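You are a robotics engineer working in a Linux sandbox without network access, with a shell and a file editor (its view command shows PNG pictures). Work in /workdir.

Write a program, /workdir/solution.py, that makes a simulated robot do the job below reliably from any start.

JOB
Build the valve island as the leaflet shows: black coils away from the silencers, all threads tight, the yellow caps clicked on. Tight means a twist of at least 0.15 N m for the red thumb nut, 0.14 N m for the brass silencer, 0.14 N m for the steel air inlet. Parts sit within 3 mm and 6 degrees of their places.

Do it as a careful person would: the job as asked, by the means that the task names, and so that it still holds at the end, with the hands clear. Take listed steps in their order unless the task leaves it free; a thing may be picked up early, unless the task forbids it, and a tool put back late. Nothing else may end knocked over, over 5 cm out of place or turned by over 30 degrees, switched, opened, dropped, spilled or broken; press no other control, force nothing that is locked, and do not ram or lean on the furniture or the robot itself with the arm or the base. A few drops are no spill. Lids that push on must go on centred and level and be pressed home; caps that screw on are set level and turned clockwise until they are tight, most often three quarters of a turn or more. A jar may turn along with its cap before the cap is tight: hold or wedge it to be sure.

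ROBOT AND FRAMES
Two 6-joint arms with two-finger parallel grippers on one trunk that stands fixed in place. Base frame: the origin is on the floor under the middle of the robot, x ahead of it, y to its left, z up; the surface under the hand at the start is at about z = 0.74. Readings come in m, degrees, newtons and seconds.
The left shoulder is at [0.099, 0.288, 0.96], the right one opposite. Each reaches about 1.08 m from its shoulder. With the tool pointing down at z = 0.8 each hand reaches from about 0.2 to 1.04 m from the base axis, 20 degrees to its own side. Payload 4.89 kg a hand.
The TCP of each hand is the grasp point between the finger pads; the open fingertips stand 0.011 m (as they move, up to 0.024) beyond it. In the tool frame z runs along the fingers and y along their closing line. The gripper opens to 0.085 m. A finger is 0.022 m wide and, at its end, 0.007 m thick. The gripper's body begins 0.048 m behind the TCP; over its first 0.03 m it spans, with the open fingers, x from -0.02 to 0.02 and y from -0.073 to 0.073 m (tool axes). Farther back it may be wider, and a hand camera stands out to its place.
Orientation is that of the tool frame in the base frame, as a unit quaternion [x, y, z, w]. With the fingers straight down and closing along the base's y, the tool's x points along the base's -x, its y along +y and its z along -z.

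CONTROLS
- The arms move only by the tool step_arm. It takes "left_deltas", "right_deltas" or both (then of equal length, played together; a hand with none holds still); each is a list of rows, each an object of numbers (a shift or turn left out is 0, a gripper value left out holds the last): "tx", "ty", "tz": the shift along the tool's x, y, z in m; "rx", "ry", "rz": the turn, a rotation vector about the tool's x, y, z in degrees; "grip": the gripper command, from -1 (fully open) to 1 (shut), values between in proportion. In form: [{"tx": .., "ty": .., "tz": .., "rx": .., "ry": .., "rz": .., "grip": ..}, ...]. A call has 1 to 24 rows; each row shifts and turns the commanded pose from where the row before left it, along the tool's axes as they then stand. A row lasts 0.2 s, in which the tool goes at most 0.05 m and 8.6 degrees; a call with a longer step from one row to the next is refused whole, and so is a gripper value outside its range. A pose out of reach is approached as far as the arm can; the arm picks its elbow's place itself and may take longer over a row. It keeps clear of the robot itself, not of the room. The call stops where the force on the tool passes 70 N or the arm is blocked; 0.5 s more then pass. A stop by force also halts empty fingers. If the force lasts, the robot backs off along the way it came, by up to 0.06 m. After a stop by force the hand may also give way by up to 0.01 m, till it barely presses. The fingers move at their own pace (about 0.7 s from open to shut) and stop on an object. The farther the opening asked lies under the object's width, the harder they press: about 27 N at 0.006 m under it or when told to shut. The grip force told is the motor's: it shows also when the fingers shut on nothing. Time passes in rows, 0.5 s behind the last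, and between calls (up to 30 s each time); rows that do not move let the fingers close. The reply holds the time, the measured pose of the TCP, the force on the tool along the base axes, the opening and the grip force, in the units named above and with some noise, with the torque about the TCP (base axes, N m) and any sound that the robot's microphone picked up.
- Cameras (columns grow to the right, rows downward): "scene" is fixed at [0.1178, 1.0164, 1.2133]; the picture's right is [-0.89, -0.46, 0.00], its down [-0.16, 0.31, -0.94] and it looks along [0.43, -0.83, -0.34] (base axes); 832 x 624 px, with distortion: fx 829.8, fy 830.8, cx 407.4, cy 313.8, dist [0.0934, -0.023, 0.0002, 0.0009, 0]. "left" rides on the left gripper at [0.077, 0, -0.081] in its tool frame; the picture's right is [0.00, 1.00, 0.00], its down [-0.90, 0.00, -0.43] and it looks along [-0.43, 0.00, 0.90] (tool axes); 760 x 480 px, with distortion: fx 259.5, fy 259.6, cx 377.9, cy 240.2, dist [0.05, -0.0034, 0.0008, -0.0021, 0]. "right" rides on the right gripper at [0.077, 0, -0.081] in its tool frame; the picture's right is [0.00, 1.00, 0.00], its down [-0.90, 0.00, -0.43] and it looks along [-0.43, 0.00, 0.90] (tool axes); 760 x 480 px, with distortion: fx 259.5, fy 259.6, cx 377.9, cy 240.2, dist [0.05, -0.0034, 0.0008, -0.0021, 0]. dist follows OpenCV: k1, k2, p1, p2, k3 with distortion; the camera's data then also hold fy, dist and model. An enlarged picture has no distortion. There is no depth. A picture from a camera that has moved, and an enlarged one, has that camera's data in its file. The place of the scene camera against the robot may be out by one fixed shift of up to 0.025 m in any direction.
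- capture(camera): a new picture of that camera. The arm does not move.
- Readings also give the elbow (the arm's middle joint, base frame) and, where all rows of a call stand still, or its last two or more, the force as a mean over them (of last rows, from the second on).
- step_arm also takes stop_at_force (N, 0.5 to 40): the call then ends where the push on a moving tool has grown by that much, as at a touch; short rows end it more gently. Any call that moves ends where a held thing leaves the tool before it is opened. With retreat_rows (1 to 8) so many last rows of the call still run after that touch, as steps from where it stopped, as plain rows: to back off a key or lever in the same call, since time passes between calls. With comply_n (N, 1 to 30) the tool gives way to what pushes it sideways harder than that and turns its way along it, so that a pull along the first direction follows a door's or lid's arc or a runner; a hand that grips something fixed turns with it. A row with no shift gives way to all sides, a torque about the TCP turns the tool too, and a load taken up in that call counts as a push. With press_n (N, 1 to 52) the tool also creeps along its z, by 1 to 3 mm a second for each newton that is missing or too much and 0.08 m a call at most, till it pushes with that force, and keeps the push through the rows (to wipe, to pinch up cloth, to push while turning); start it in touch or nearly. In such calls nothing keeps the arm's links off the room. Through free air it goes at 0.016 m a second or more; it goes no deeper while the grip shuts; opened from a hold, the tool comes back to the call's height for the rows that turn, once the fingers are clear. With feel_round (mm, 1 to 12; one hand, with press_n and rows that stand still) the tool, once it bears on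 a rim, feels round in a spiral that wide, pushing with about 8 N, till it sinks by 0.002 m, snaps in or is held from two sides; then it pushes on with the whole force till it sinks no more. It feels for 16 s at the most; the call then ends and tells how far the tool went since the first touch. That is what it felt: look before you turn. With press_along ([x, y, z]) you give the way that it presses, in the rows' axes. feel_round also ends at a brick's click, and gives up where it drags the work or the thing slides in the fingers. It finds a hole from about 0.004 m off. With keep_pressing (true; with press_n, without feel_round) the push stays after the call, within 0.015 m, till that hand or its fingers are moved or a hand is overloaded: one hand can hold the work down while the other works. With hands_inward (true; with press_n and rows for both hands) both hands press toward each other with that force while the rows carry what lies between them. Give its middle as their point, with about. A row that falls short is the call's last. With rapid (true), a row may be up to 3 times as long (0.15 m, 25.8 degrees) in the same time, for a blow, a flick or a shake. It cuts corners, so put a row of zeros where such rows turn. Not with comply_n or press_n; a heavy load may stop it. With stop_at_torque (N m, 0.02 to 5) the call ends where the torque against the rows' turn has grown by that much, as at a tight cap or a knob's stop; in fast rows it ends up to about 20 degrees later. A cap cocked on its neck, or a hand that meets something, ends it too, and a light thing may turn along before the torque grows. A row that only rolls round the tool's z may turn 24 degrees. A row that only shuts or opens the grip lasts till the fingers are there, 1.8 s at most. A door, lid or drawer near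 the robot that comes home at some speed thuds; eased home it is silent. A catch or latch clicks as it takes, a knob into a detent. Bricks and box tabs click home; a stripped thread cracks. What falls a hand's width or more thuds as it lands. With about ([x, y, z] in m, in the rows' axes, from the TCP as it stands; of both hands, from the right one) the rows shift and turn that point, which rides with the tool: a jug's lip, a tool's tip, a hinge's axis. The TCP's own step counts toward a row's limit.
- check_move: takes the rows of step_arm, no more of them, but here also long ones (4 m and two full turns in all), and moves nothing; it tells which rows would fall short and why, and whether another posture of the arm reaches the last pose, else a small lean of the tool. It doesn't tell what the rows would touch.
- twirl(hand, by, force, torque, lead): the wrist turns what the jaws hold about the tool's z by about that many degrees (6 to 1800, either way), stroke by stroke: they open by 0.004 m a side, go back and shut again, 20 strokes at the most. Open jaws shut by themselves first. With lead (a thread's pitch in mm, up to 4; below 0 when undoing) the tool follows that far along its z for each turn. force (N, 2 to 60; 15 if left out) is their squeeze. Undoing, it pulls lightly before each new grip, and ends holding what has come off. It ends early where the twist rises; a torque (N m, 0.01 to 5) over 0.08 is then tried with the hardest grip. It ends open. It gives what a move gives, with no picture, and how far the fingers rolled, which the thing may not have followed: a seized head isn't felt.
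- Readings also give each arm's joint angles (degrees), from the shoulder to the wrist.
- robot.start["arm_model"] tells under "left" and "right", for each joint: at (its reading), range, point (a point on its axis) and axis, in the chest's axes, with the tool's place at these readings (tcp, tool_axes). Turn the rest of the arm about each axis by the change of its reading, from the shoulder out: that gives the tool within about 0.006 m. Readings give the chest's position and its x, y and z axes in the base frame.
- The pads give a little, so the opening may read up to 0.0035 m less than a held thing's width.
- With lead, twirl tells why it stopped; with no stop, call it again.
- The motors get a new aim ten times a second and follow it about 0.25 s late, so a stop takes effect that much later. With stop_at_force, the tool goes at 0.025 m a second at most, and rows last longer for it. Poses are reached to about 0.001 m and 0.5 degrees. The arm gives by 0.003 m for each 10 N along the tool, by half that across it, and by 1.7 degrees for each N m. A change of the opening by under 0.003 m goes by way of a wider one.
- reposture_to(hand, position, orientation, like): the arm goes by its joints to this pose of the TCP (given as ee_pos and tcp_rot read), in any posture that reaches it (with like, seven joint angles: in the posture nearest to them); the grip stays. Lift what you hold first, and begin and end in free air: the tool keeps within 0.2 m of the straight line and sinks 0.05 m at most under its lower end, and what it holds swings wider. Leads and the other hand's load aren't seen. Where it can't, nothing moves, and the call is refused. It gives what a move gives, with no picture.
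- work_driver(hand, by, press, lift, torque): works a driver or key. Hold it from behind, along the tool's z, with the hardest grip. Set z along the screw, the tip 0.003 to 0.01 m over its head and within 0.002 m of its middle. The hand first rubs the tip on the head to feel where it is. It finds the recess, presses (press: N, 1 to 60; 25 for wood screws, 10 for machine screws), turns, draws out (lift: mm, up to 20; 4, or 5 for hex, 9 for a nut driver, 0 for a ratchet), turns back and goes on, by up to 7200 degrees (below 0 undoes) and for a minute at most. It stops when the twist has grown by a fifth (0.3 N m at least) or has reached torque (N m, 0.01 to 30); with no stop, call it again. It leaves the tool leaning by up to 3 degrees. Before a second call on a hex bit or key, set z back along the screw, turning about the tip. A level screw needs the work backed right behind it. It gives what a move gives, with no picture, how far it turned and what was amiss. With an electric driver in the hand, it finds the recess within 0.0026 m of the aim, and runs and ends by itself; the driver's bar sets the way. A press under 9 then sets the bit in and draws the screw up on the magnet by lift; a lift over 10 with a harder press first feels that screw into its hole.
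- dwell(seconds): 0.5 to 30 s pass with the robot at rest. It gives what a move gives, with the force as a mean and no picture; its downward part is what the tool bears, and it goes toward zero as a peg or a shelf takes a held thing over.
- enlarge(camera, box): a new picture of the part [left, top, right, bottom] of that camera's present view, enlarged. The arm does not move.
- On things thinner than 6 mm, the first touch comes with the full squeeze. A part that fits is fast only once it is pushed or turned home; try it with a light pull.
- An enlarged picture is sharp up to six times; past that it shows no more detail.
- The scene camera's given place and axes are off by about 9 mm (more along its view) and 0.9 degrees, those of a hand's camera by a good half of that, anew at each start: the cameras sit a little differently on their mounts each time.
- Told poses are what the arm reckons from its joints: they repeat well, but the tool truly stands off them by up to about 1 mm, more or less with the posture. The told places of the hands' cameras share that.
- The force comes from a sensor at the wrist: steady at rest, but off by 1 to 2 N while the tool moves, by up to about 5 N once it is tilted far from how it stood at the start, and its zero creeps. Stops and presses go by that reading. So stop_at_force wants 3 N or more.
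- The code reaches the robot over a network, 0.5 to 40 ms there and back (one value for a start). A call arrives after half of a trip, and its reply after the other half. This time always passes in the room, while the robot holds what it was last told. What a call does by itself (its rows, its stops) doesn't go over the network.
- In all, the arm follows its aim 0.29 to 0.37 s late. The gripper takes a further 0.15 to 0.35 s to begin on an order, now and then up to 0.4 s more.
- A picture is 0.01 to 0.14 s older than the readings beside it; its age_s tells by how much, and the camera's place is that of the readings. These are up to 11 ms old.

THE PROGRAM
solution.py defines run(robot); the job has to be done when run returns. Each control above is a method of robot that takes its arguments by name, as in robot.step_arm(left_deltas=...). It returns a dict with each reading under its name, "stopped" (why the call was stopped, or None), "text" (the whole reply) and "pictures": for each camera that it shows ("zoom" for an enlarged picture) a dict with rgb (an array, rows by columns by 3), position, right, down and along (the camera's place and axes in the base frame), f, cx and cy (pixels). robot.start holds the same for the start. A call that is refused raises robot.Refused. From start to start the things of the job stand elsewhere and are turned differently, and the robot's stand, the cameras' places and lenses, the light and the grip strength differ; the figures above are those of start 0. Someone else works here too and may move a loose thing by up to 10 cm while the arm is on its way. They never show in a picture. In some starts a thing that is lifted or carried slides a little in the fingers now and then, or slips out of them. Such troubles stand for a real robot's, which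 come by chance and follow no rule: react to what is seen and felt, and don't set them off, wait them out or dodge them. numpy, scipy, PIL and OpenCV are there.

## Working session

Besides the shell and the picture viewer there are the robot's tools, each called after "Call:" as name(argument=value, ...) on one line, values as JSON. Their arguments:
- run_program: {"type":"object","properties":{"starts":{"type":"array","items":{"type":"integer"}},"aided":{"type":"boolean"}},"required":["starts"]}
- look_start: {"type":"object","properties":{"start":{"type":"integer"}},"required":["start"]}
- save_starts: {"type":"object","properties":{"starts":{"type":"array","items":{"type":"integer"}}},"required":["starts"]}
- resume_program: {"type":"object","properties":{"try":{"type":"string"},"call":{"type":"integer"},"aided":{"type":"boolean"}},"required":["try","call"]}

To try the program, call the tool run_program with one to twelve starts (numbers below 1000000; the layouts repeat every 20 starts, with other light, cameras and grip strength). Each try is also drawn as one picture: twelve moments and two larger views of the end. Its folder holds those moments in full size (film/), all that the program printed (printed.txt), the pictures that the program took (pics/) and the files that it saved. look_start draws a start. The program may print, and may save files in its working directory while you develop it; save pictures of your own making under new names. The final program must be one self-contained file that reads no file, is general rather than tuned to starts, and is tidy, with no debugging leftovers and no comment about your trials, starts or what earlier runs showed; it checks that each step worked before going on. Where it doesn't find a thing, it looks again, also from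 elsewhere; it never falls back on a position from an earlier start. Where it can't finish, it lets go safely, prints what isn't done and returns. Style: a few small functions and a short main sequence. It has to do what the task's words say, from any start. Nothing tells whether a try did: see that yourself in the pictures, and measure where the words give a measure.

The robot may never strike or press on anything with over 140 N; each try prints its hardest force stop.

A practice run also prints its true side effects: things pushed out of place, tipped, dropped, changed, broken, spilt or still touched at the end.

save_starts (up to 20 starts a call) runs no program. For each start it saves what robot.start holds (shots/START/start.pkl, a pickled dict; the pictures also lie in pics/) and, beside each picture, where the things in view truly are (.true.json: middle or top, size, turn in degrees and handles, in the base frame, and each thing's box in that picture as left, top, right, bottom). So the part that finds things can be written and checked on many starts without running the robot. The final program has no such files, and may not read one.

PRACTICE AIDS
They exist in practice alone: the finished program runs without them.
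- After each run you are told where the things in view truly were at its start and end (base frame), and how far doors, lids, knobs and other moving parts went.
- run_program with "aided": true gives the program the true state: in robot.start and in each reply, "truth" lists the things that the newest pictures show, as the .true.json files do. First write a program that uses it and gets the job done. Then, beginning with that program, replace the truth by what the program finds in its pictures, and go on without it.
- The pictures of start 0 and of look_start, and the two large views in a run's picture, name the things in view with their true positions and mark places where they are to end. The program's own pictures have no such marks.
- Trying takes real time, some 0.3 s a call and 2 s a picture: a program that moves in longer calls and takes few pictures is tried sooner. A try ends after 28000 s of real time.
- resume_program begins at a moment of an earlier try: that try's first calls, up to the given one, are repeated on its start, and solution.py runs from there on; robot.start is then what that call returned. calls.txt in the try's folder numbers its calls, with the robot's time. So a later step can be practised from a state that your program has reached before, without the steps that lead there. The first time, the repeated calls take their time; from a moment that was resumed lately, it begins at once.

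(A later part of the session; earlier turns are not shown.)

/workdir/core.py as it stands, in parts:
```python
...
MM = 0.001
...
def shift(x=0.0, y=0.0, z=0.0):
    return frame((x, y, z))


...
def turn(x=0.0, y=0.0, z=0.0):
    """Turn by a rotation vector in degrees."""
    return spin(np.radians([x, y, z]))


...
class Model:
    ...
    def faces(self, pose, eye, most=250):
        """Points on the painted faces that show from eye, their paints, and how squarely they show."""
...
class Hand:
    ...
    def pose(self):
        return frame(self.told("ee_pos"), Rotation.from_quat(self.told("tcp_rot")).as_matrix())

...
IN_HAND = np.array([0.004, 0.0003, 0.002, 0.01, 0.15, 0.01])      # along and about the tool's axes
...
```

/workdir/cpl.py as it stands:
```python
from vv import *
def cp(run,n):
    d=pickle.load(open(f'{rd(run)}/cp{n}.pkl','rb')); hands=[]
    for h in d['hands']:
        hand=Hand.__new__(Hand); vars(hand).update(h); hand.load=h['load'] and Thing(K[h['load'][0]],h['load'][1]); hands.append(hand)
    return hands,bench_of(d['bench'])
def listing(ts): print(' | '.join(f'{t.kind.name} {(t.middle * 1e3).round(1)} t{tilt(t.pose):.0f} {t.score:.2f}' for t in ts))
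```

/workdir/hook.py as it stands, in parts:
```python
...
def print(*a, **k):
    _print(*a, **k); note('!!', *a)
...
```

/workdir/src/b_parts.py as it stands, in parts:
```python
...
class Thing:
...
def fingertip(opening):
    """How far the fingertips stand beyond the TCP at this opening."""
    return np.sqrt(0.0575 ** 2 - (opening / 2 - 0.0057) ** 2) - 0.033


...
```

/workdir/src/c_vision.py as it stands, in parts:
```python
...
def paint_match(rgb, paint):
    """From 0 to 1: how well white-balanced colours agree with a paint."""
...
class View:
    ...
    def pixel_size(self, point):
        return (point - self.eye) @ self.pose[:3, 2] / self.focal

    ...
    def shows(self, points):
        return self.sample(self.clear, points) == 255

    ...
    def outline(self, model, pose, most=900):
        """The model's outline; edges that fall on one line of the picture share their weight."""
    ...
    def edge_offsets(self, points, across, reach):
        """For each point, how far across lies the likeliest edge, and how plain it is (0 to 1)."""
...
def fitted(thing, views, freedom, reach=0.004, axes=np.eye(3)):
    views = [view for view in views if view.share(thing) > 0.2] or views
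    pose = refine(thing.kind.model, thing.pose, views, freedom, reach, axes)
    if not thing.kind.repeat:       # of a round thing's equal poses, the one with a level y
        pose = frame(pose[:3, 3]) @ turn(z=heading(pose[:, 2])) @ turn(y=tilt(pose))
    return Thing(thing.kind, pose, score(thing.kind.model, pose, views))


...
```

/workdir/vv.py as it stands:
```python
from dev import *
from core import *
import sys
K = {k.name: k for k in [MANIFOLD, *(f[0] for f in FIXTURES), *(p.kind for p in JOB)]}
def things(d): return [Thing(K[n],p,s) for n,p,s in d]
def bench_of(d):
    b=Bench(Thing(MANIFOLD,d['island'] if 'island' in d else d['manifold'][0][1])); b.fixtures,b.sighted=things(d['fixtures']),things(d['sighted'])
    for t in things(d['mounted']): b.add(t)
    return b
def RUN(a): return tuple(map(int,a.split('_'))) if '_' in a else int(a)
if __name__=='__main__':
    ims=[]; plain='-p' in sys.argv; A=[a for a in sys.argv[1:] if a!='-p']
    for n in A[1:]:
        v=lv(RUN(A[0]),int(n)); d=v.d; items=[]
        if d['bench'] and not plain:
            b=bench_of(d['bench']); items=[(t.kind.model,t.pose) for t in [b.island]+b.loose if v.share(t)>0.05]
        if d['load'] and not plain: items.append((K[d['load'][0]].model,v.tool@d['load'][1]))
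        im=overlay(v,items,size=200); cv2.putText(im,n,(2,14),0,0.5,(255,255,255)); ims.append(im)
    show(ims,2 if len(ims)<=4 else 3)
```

```bash
cd /workdir && for s in 5 15 18; do echo "#### $s"; cut -c1-150 runs/017_start$s/notes.txt | grep -v '^confirm\|^left' | awk '/step 14/{c++} c<1 || /step 1[6-9]/{p=1} {print}' | grep -A2 -B2 '!!' | head -70; done
```

```text
#### 5
== cp394 t=885 cpu=88 v80 step 13 clamp bar
take right v81 [ 594.73 -245.37  753.17] t4 s0.69 w14/28 slant 0 
!! Setback: the clamp bar sits badly in the jaws.
take right v84 [481.04  60.43 745.06] t0 s0.88 w14/28 slant 0 
!! Setback: the clamp bar sits badly in the jaws.
take right v87 [480.44  60.61 745.41] t0 s0.88 w14/28 slant 0 
!! Setback: the clamp bar sits badly in the jaws.
take right v90 [479.84  60.42 746.1 ] t0 s0.88 w14/28 slant 0 
aim v91 load 0.50 [-0.01 -0.04 -0.29] pitch -0.4 island 0.58 [ 0.42 -0.26] 0.28
--
== cp536 t=1347 cpu=97 v107 step 16 signal cap
take right v108 [808.01 106.45 752.05] t0 s0.80 w18/32 slant 0 
!! Setback: the jaws missed the signal cap.
take right v110 [770.95 150.93 752.89] t0 s0.84 w18/32 slant 0 
aim v111 load 0.68 [-0.01  0.02  0.25] pitch -0.1 island 0.78 [-0.44  0.07] 0.12
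#### 15
    452 twirl 0.8653 fingers rolled: 720.0 strokes: 6
    454 twirl 0.8713 fingers rolled: 150.0 strokes: 2 stopped: the grip shut on nothing
!! Setback: the thumb nut does not sit in its place.
take right v98 [ 496.83 -144.58  773.68] t0 s0.55 w24/29 slant 5 STAGE
take right v100 [ 599.97 -120.46  743.99] t0 s0.79 w24/38 slant 0 
--
    504 twirl 0.8645 fingers rolled: 720.0 strokes: 6
    506 twirl 0.8684 fingers rolled: 330.0 strokes: 3 stopped: the grip shut on nothing
!! Setback: the thumb nut does not sit in its place.
take right v108 [ 465.38 -137.09  834.47] t4 s0.74 w24/38 slant 0 
aim v109 load 0.68 [0.28 0.05 0.02] pitch -0.3 island 0.51 [-0.29  0.32] -0.01
--
    535 twirl 0.8624 fingers rolled: 720.0 strokes: 6
    537 twirl 0.8618 fingers rolled: 330.0 strokes: 3 stopped: the grip shut on nothing
!! Setback: the thumb nut does not sit in its place.
take right v115 [ 489.89 -150.51  774.43] t1 s0.75 w24/29 slant 0 
aim v116 load 0.89 [-0.03  0.14 -0.13] pitch -0.0 island 0.46 [-0.07 -0.15] -0.01
--
aim v118 load 0.89 [ 0.16  0.05 -0.18] pitch -1.3 island 0.58 [-0.05 -0.14] -0.06
aim v119 load 0.91 [ 0.07  0.05 -0.12] pitch -0.9 island 0.58 [-0.17 -0.01] 0.00
!! Setback: the thumb nut has slid too far in the jaws.
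take right v121 [ 599.68 -120.15  746.22] t1 s0.92 w24/38 slant 0 
aim v122 load 0.85 [ 0.04  0.09 -0.06] pitch -0.4 island 0.60 [-0.01 -0.13] 0.07
--
aim v125 load 0.87 [ 0.21  0.06 -0.25] pitch -0.4 island 0.56 [0.17 0.11] 0.06
aim v126 load 0.88 [-0.01  0.04  0.01] pitch 0.4 island 0.49 [-0.08  0.07] -0.03
!! Setback: the thumb nut does not go on.
take right v128 [ 600.09 -119.32  746.27] t1 s0.91 w24/38 slant 0 
aim v129 load 0.84 [-0.19  0.11 -0.18] pitch 0.5 island 0.52 [0.1 0. ] -0.05
--
aim v132 load 0.89 [ 0.08  0.06 -0.05] pitch -0.1 island 0.53 [-0.2  -0.09] -0.03
aim v133 load 0.88 [-0.    0.04 -0.02] pitch -0.0 island 0.57 [-0.01 -0.07] 0.00
!! Setback: the thumb nut does not go on.
take right v135 [ 601.48 -120.07  746.17] t1 s0.94 w24/38 slant 0 
aim v136 load 0.83 [-0.05  0.09 -0.25] pitch 0.1 island 0.48 [-0.04 -0.13] -0.03
--
aim v139 load 0.88 [ 0.09  0.06 -0.1 ] pitch 0.6 island 0.54 [0.3  0.36] 0.06
aim v140 load 0.88 [ 0.07  0.05 -0.16] pitch -0.3 island 0.52 [-0.19 -0.21] -0.02
!! Setback: the thumb nut does not go on.
!! Not done: thumb nut.
!! Not done: signal cap.
!! Not done: signal cap.
!! Not done: signal cap.
!! Not done: signal cap.
END
#### 18
== cp255 t=667 cpu=72 v58 step 8 blue valve
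take left v59 [797.12 137.78 767.53] t1 s0.77 w72/85 slant 0 
!! Setback: the fingers met something at the blue valve.
take left v61 [765.79 184.48 767.2 ] t1 s0.77 w72/85 slant 0 
aim v62 load 0.75 [ 0.11  0.24 -0.64] pitch -1.1 island 0.83 [ 0.16 -0.  ] -0.13
--
== cp385 t=857 cpu=99 v80 step 13 clamp bar
take right v81 [ 607.6  -537.98  745.43] t0 s0.78 w14/28 slant 0 
!! Setback: the clamp bar sits badly in the jaws.
take right v84 [500.26 -61.57 745.52] t0 s0.85 w14/28 slant 0 
aim v85 load 0.77 [-0.54 -0.08  0.78] pitch 1.0 island 0.75 [ 0.41 -0.05] 0.02
--
    485 twirl 0.8616 fingers rolled: 720.0 strokes: 6
    487 twirl 0.8627 fingers rolled: 500.0 strokes: 4 stopped: the grip shut on nothing
!! Setback: the thumb nut does not sit in its place.
take left v103 [793.46  33.98 773.97] t0 s0.44 w24/29 slant 5 STAGE
take left v105 [498.99  -0.09 744.38] t1 s0.76 w24/38 slant 0 
--
    537 twirl 0.8635 fingers rolled: 720.0 strokes: 6
    539 twirl 0.8623 fingers rolled: 160.0 strokes: 2 stopped: the grip shut on nothing
!! Setback: the thumb nut does not sit in its place.
!! Setback: the thumb nut is not where it was.
!! Setback: no thumb nut is to be seen.
take left v140 [820.24  -9.67 746.17] t3 s0.87 w24/32 slant 5 STAGE
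take left v142 [500.55   0.74 746.08] t1 s0.92 w24/38 slant 0 
--
aim v144 load 0.89 [-0.   -0.03 -0.28] pitch 3.6 island 0.62 [-0.06  0.11] 0.06
aim v145 load 0.83 [ 0.37  0.04 -0.18] pitch 2.6 island 0.59 [0.2  0.01] -0.01
!! Setback: the thumb nut has slid too far in the jaws.
take left v147 [500.8   -0.3  746.33] t0 s0.92 w24/38 slant 0 
aim v148 load 0.90 [ 0.14  0.04 -0.08] pitch -1.1 island 0.64 [-0.11  0.18] -0.07
--
aim v151 load 0.87 [ 0.16 -0.   -0.08] pitch 0.0 island 0.57 [ 0.14 -0.01] -0.05
aim v152 load 0.86 [-0.1   0.02 -0.02] pitch -0.2 island 0.62 [-0.01 -0.28] 0.05
!! Setback: the thumb nut does not go on.
!! Not done: thumb nut.
!! Not done: signal cap.
!! Not done: signal cap.
!! Not done: signal cap.
!! Not done: signal cap.
END
```

View /workdir/view/leaf.png

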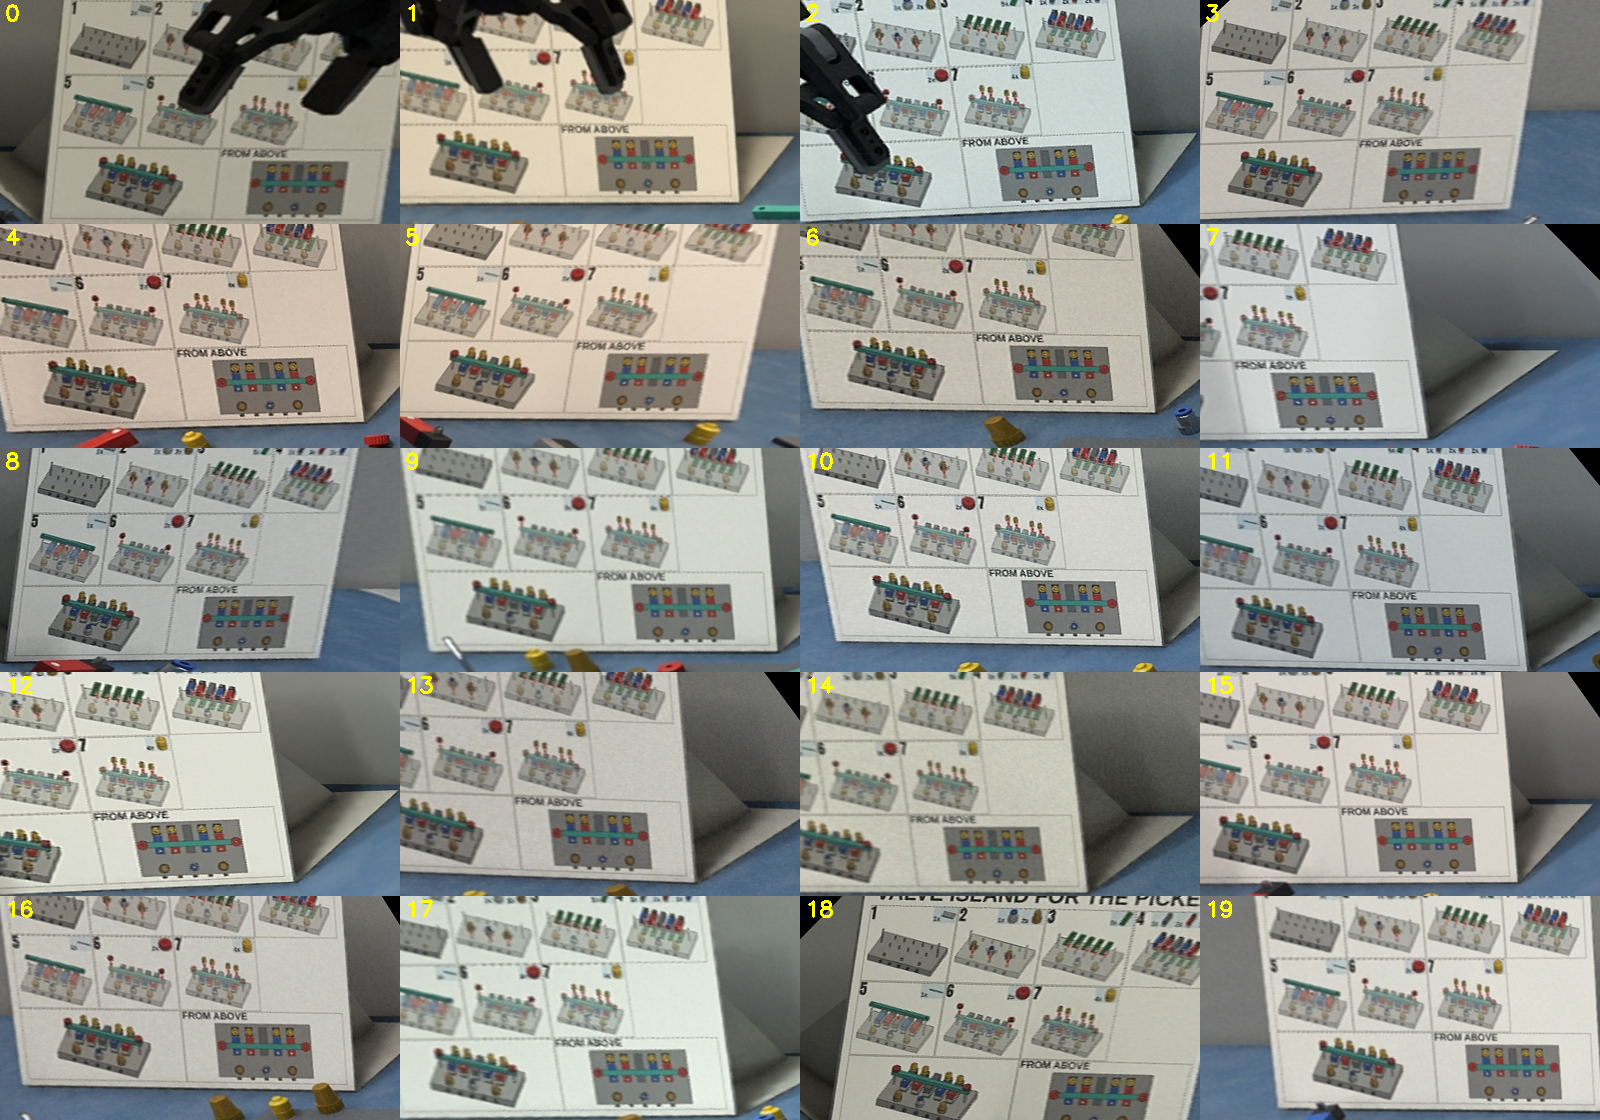

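```bash
cd /workdir && grep -A22 'step 14' runs/017_start5/notes.txt | cut -c1-170; sed -n '440,456p' runs/017_start1/log.txt | cut -c1-250; python vv.py 17_5 82 85 88 91
```

```text
== cp481 t=1014 cpu=95 v93 step 14 thumb nut
take right v94 [ 650.25 -351.03  754.08] t0 s0.92 w24/38 slant 0 
aim v95 load 0.73 [2.69 0.05 0.77] pitch 2.6 island 0.76 [-0.72 -0.25] 0.00
left [-0.59 -0.42 10.72]
    501 twirl 0.8533 fingers rolled: 720.0 strokes: 6
    503 twirl 0.8559 fingers rolled: 298.0 strokes: 5 stopped: it turns too hard, or the strokes slip, at about 0.05 N m
confirm 0.73 0.9 [ 0.18 -1.73  0.  ] 7.818702587674714
== cp507 t=1145 cpu=96 v99 step 15 thumb nut
take right v100 [ 580.11 -381.97  746.32] t0 s0.91 w24/38 slant 0 
aim v101 load 0.95 [0.01 0.02 0.03] pitch -0.6 island 0.85 [0.62 0.43] -0.09
left [-0.4  -0.81  5.54]
    526 twirl 0.8473 fingers rolled: 720.0 strokes: 6
    528 twirl 0.8446 fingers rolled: 720.0 strokes: 6
    530 twirl 0.8431 fingers rolled: 720.0 strokes: 6
    532 twirl 0.8431 fingers rolled: 117.0 strokes: 3 stopped: the twist at the wrist rose to the torque asked for
confirm 0.57 0.86 [-0.17  0.15 -0.  ] 0.4082713498493869
== cp536 t=1347 cpu=97 v107 step 16 signal cap
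take right v108 [808.01 106.45 752.05] t0 s0.80 w18/32 slant 0 
!! Setback: the jaws missed the signal cap.
take right v110 [770.95 150.93 752.89] t0 s0.84 w18/32 slant 0 
aim v111 load 0.68 [-0.01  0.02  0.25] pitch -0.1 island 0.78 [-0.44  0.07] 0.12
    571 step_arm 0.8332 heard: snap stopped in row 11 (right hand): the force on the tool changed by as much as was asked; the commanded pose now lies on the row's line, 
cap first [-0.03 -0.41 -0.13]
440 945.6 r step_arm n=1  pos [529.8 -37.  806.3] F [0.0, 0.1, 0.2] M [-0.05, -0.01, -0.03] open 23.9 | 
441 946.7 r step_arm n=2  pos [530.  -36.6 877.1] F [0.1, 0.5, -0.3] M [-0.07, 0.03, -0.04] open 23.9 | 
442 948.8 r step_arm n=7  pos [613.  249.7 875.8] F [-0.2, 0.2, 0.3] M [-0.02, 0.0, -0.02] open 23.9 | 
443 950.1 r step_arm n=3  pos [612.8 249.4 877.4] F [0.0, 0.5, 0.1] M [-0.09, 0.01, -0.03] open 23.9 | 
444 picture v087
445 951.1 r step_arm n=1  pos [612.6 250.1 858.7] F [0.1, 0.7, 0.6] M [-0.12, 0.0, 0.0] open 23.9 | 
446 953.9 r step_arm n=14 {'stop_at_force': 8} pos [612.5 249.8 848.1] F [0.2, 0.0, 1.5] M [0.07, 0.15, 0.01] open 23.7 | stopped in row 11 (right hand): the force on the tool changed by as much as was asked; the commanded pose now lies on the row's 
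447 1007.2 r twirl n=0 {'by': 720, 'force': 15, 'torque': 0.22, 'lead': 1.5} pos [611.5 249.8 846.8] F [0.0, 0.1, -0.1] M [-0.03, 0.0, -0.03] open 35.6 | fingers rolled: 720.0 strokes: 6
448 picture v088
449 1059.4 r twirl n=0 {'by': 720, 'force': 15, 'torque': 0.22, 'lead': 1.5} pos [612.1 249.6 844.6] F [-0.4, 0.2, 0.3] M [-0.04, -0.06, -0.02] open 35.1 | fingers rolled: 720.0 strokes: 6
450 picture v089
451 1114.1 r twirl n=0 {'by': 720, 'force': 15, 'torque': 0.22, 'lead': 1.5} pos [612.3 249.4 843.7] F [0.1, -0.2, -0.1] M [0.01, 0.03, -0.01] open 34.3 | fingers rolled: 720.0 strokes: 6
452 picture v090
453 1180.2 r twirl n=0 {'by': 720, 'force': 15, 'torque': 0.22, 'lead': 1.5} pos [613.1 249.4 843.3] F [-0.2, 0.0, 0.5] M [-0.03, 0.0, -0.01] open 33.5 | fingers rolled: 385.0 strokes: 8 stopped: the twist at the wrist rose to the torque asked for
454 picture v091
455 1181.1 r step_arm n=1  pos [613.1 249.4 843.2] F [-0.6, -0.2, 0.2] M [0.0, -0.07, -0.01] open 33.5 | 
456 1182.6 r step_arm n=4  pos [612.7 248.5 893.6] F [0.0, 0.0, 0.4] M [-0.04, 0.0, -0.02] open 33.5 | 
```

View /workdir/view/t.png

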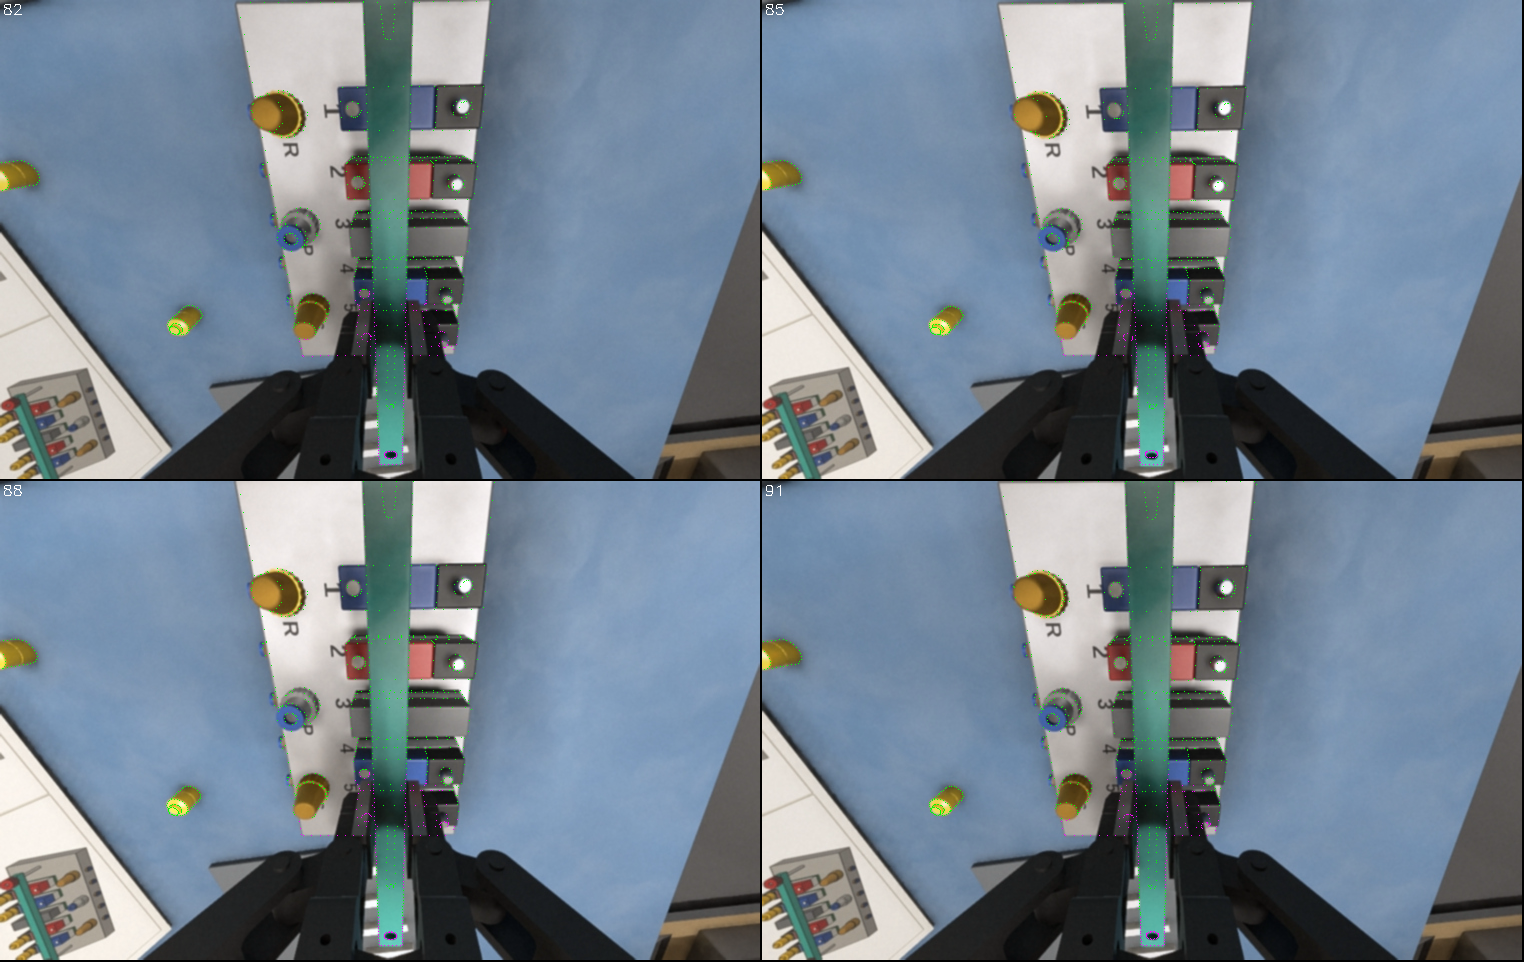

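```bash
cd /workdir && cat > t10.py <<'E'
from cpl import *
import time
def fits(v,kind,pose,opening,downs=(0,.003,.006,.009),tips=(0,12,-12)):
    out=[]
    for down,tipped in product(downs,tips):
        pads=shift(z=fingertip(opening)-0.005)
        g=v.tool@shift(z=down)@pads@turn(y=tipped)@inv(pads)@pose
        f=fitted(Thing(kind,g),[v],IN_HAND,0.004,v.tool[:3,:3]); l=Thing(kind,inv(v.tool)@f.pose)
        d=(l.middle-Thing(kind,pose).middle)*1e3
        out.append(f'{down*1e3:.0f},{tipped}:({d[0]:.1f},{d[2]:.1f},{np.degrees(l.pose[0,2]-pose[0,2]):.0f}){f.score:.2f}')
    return ' '.join(out)
for run,n in (((17,5),95),((17,5),101),((17,1),36),((17,1),115),((17,5),82),((17,18),82),((17,1),71),((17,5),111),((17,1),43)):
    v=lv(run,n); k,p=v.d['load']; t=time.time(); print(run,n,k,fits(v,K[k],p,v.d['opening']),f'{time.time()-t:.1f}s')
E
python t10.py; sed -n '566,580p' runs/017_start5/log.txt | cut -c1-170; sed -n '562,580p' runs/017_start5/calls.txt | cut -c1-120 | head -3
```

```text
(17, 5) 95 thumb nut 0,0:(2.7,0.7,3)0.73 0,12:(-0.5,-0.2,-13)0.38 0,-12:(2.3,0.8,6)0.70 3,0:(1.3,3.7,-2)0.92 3,12:(2.0,3.2,-5)0.90 3,-12:(0.8,3.1,5)0.74 6,0:(-0.3,5.9,-1)0.94 6,12:(0.2,5.4,-3)0.90 6,-12:(-0.7,6.2,2)0.87 9,0:(-1.9,8.0,1)0.91 9,12:(-1.5,7.5,-2)0.88 9,-12:(-2.4,8.7,14)0.64 0.1s
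(17, 5) 101 thumb nut 0,0:(0.0,0.0,-1)0.94 0,12:(0.5,-0.5,-3)0.89 0,-12:(-0.3,0.4,1)0.91 3,0:(-1.6,2.0,1)0.90 3,12:(-1.1,1.5,-1)0.89 3,-12:(-2.1,2.4,2)0.87 6,0:(2.1,6.5,-2)0.36 6,12:(-2.3,5.2,-12)0.65 6,-12:(-0.5,5.9,11)0.37 9,0:(0.4,9.0,-2)0.37 9,12:(2.0,9.2,-9)0.34 9,-12:(-1.6,8.9,8)0.36 0.1s
(17, 1) 36 silencer 0,0:(-0.6,0.3,-5)0.58 0,12:(-1.3,1.5,-7)0.61 0,-12:(1.0,-1.0,2)0.54 3,0:(-2.1,2.5,-6)0.61 3,12:(-2.4,3.0,-8)0.59 3,-12:(-0.3,2.3,5)0.41 6,0:(-3.0,5.0,-3)0.49 6,12:(-4.1,5.7,-9)0.53 6,-12:(3.1,6.3,15)0.34 9,0:(1.5,9.3,-2)0.30 9,12:(-4.3,8.7,-15)0.43 9,-12:(2.7,9.4,12)0.34 0.1s
(17, 1) 115 thumb nut 0,0:(0.8,0.6,-1)0.64 0,12:(0.1,-0.1,-11)0.59 0,-12:(0.5,0.7,0)0.63 3,0:(-0.7,2.6,-0)0.69 3,12:(-1.8,2.5,-11)0.59 3,-12:(0.1,2.7,16)0.42 6,0:(1.9,6.2,4)0.42 6,12:(-0.0,6.0,-12)0.47 6,-12:(-2.7,5.3,13)0.58 9,0:(0.5,9.0,4)0.41 9,12:(2.2,9.3,-13)0.31 9,-12:(-0.7,8.8,11)0.45 0.1s
(17, 5) 82 clamp bar 0,0:(-0.0,-0.2,-1)0.47 0,12:(-0.3,-2.8,-1)0.44 0,-12:(-0.5,2.7,-0)0.47 3,0:(-0.1,2.4,-3)0.48 3,12:(-0.3,-0.4,-2)0.47 3,-12:(-0.6,6.4,3)0.35 6,0:(-0.2,5.4,-5)0.47 6,12:(-0.3,2.2,-4)0.46 6,-12:(-0.6,9.4,4)0.32 9,0:(-0.3,8.4,-7)0.43 9,12:(-0.5,5.0,-6)0.46 9,-12:(-0.6,12.5,4)0.29 0.1s
(17, 18) 82 clamp bar 0,0:(-0.0,-0.7,-1)0.48 0,12:(-0.2,-3.1,-1)0.46 0,-12:(-0.6,3.6,5)0.33 3,0:(-0.2,2.3,-3)0.45 3,12:(-0.2,-0.8,-3)0.47 3,-12:(-0.5,6.5,6)0.29 6,0:(-0.3,5.2,-3)0.42 6,12:(-0.5,1.8,-5)0.45 6,-12:(0.4,9.8,0)0.26 9,0:(-0.1,8.5,-1)0.35 9,12:(-1.1,4.4,-6)0.44 9,-12:(-0.0,12.8,2)0.23 0.1s
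(17, 1) 71 blanking block 0,0:(0.7,-0.4,-1)0.55 0,12:(0.7,-0.3,-1)0.55 0,-12:(0.8,-0.5,-0)0.55 3,0:(0.5,-0.0,-1)0.56 3,12:(0.4,0.0,-1)0.56 3,-12:(0.5,-0.1,-1)0.55 6,0:(-0.0,0.7,-1)0.54 6,12:(0.0,0.6,-2)0.54 6,-12:(-3.3,5.6,-2)0.40 9,0:(2.0,9.6,9)0.28 9,12:(3.0,9.4,-6)0.20 9,-12:(2.0,9.5,10)0.28 0.1s
(17, 5) 111 signal cap 0,0:(-0.0,0.3,-0)0.68 0,12:(-1.2,-0.2,-15)0.37 0,-12:(0.1,0.1,0)0.65 3,0:(-1.6,2.4,-1)0.70 3,12:(-1.9,3.0,-2)0.68 3,-12:(1.0,3.4,17)0.50 6,0:(-2.6,5.6,5)0.44 6,12:(-3.7,5.4,-4)0.66 6,-12:(-0.5,6.1,15)0.50 9,0:(0.3,9.3,1)0.30 9,12:(0.5,9.1,-14)0.31 9,-12:(-1.9,8.6,15)0.48 0.1s
(17, 1) 43 gasket 0,0:(0.2,-0.8,-0)0.87 0,12:(0.7,-1.6,-1)0.86 0,-12:(-0.4,0.2,1)0.85 3,0:(-0.5,0.4,1)0.85 3,12:(0.9,0.4,-6)0.73 3,-12:(-2.4,3.3,4)0.76 6,0:(-1.9,5.5,-0)0.60 6,12:(1.2,3.5,-11)0.61 6,-12:(-3.0,7.5,10)0.53 9,0:(-0.3,9.0,-4)0.43 9,12:(0.9,6.0,-13)0.57 9,-12:(-1.6,10.4,19)0.35 0.2s
566 1389.0 r step_arm n=1  pos [558.3 -23.4 844.2] F [0.1, 0.0, 0.5] M [0.02, 0.02, 0.02] open 17.6 | 
567 1389.8 r step_arm n=1  pos [558.5 -23.4 843.9] F [0.3, 0.3, 0.5] M [-0.04, 0.04, 0.02] open 17.6 | 
568 1390.7 r step_arm n=1  pos [558.5 -23.4 843.9] F [0.2, 0.5, 0.6] M [-0.04, 0.02, 0.02] open 17.6 | 
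569 1391.5 r step_arm n=1  pos [558.6 -21.9 844.1] F [0.4, 0.7, 0.0] M [-0.08, 0.02, 0.03] open 17.6 | 
570 1392.3 r step_arm n=1  pos [559.4 -23.  845. ] F [-0.1, 0.8, -0.1] M [-0.1, -0.04, 0.0] open 17.6 | 
571 1395.3 r step_arm n=11 {'stop_at_force': 8} pos [558.6 -23.3 833.2] F [0.1, 0.4, 1.3] M [0.0, -0.12, 0.02] open 17.6 | heard: snap stopped in row 11 (right hand): the
572 1397.5 r step_arm n=8 {'stop_at_force': 25} pos [558.4 -22.8 832.9] F [-3.7, -0.9, 18.2] M [-0.13, -0.02, 0.0] open 17.6 | 
573 1399.6 r step_arm n=1  pos [558.5 -23.  833.1] F [0.1, 0.2, 0.2] M [-0.02, 0.0, 0.01] open 23.6 | 
574 1401.0 r step_arm n=4  pos [557.2 -23.5 875. ] F [0.3, 0.4, -0.6] M [-0.04, 0.02, -0.01] open 23.6 | 
575 picture v112
576 1403.5 r step_arm n=1  pos [557.3 -23.4 874.9] F [0.4, 0.4, 0.0] M [-0.02, 0.04, 0.0] open 85.1 | 
577 1405.4 r step_arm n=6  pos [ 589.5 -198.2  875.6] F [0.3, 1.0, 0.3] M [-0.12, 0.05, 0.02] open 85.1 | 
578 1406.6 r step_arm n=3  pos [ 589.8 -198.3  855.8] F [0.3, 0.6, 0.4] M [-0.06, 0.03, 0.03] open 85.1 | 
579 picture v113
580 1408.0 r step_arm n=4  pos [ 612.9 -132.1  854.8] F [0.5, -0.1, 0.0] M [0.04, 0.06, 0.0] open 85.1 | 
562 1383.1 s step_arm
563 1385.8 s step_arm
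564 1387.9 s step_arm
```

```bash
cd /workdir && cat > t11.py <<'E'
from cpl import *
def parts(model,pose,view):
    points, across, length = view.outline(model, pose)
    shown = length * view.shows(points)
    slack = max(0.7 * MM, view.pixel_size(points.mean(0)))
    offset, plain = view.edge_offsets(points, across, slack)
    e=np.average(plain * np.exp(-0.5 * (offset / slack) ** 2), weights=shown)
    points, paints, facing = model.faces(pose, view.eye)
    colours, facing = view.colours(points), facing * view.shows(points)
    m={p:round(float(np.average(paint_match(colours[paints == p], p), weights=facing[paints == p])),2) for p in set(paints[facing > 0])}
    return f'edges {e:.2f} share {shown.sum()/length.sum():.2f} {m}',colours[facing>0]
for run,n in (((17,5),82),((17,18),82),((17,1),83),((17,1),71),((17,5),111),((17,1),28),((17,1),32)):
    v=lv(run,n); k,p=v.d['load']; f=fitted(Thing(K[k],v.tool@p),[v],IN_HAND,0.004,v.tool[:3,:3]); s,c=parts(K[k].model,f.pose,v); print(run,n,k,round(f.score,2),s, c[::len(c)//5].round().astype(int).tolist() if 'bar' in k else '')
E
python t11.py
```

```text
(17, 5) 82 clamp bar 0.47 edges 0.93 share 0.43 {np.str_('teal'): 0.82} [[94, 147, 137], [66, 92, 86], [110, 127, 125], [65, 128, 118], [56, 110, 100], [85, 173, 159]]
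(17, 18) 82 clamp bar 0.48 edges 0.92 share 0.40 {np.str_('teal'): 0.92} [[77, 149, 137], [140, 194, 181], [31, 54, 46], [67, 129, 118], [83, 143, 132], [46, 89, 80]]
(17, 1) 83 clamp bar 0.73 edges 0.92 share 0.64 {np.str_('teal'): 0.87} [[54, 117, 107], [56, 122, 111], [63, 106, 97], [85, 124, 116], [95, 134, 126]]
(17, 1) 71 blanking block 0.55 edges 0.81 share 0.76 {np.str_('metal'): 0.51, np.str_('grey'): 0.85} 
(17, 5) 111 signal cap 0.68 edges 0.90 share 0.67 {np.str_('yellow'): 0.79} 
(17, 1) 28 silencer 0.67 edges 0.84 share 0.71 {np.str_('brass'): 0.79} 
(17, 1) 32 air inlet 0.71 edges 0.87 share 0.75 {np.str_('metal'): 0.92, np.str_('blue'): 0.69} 
```

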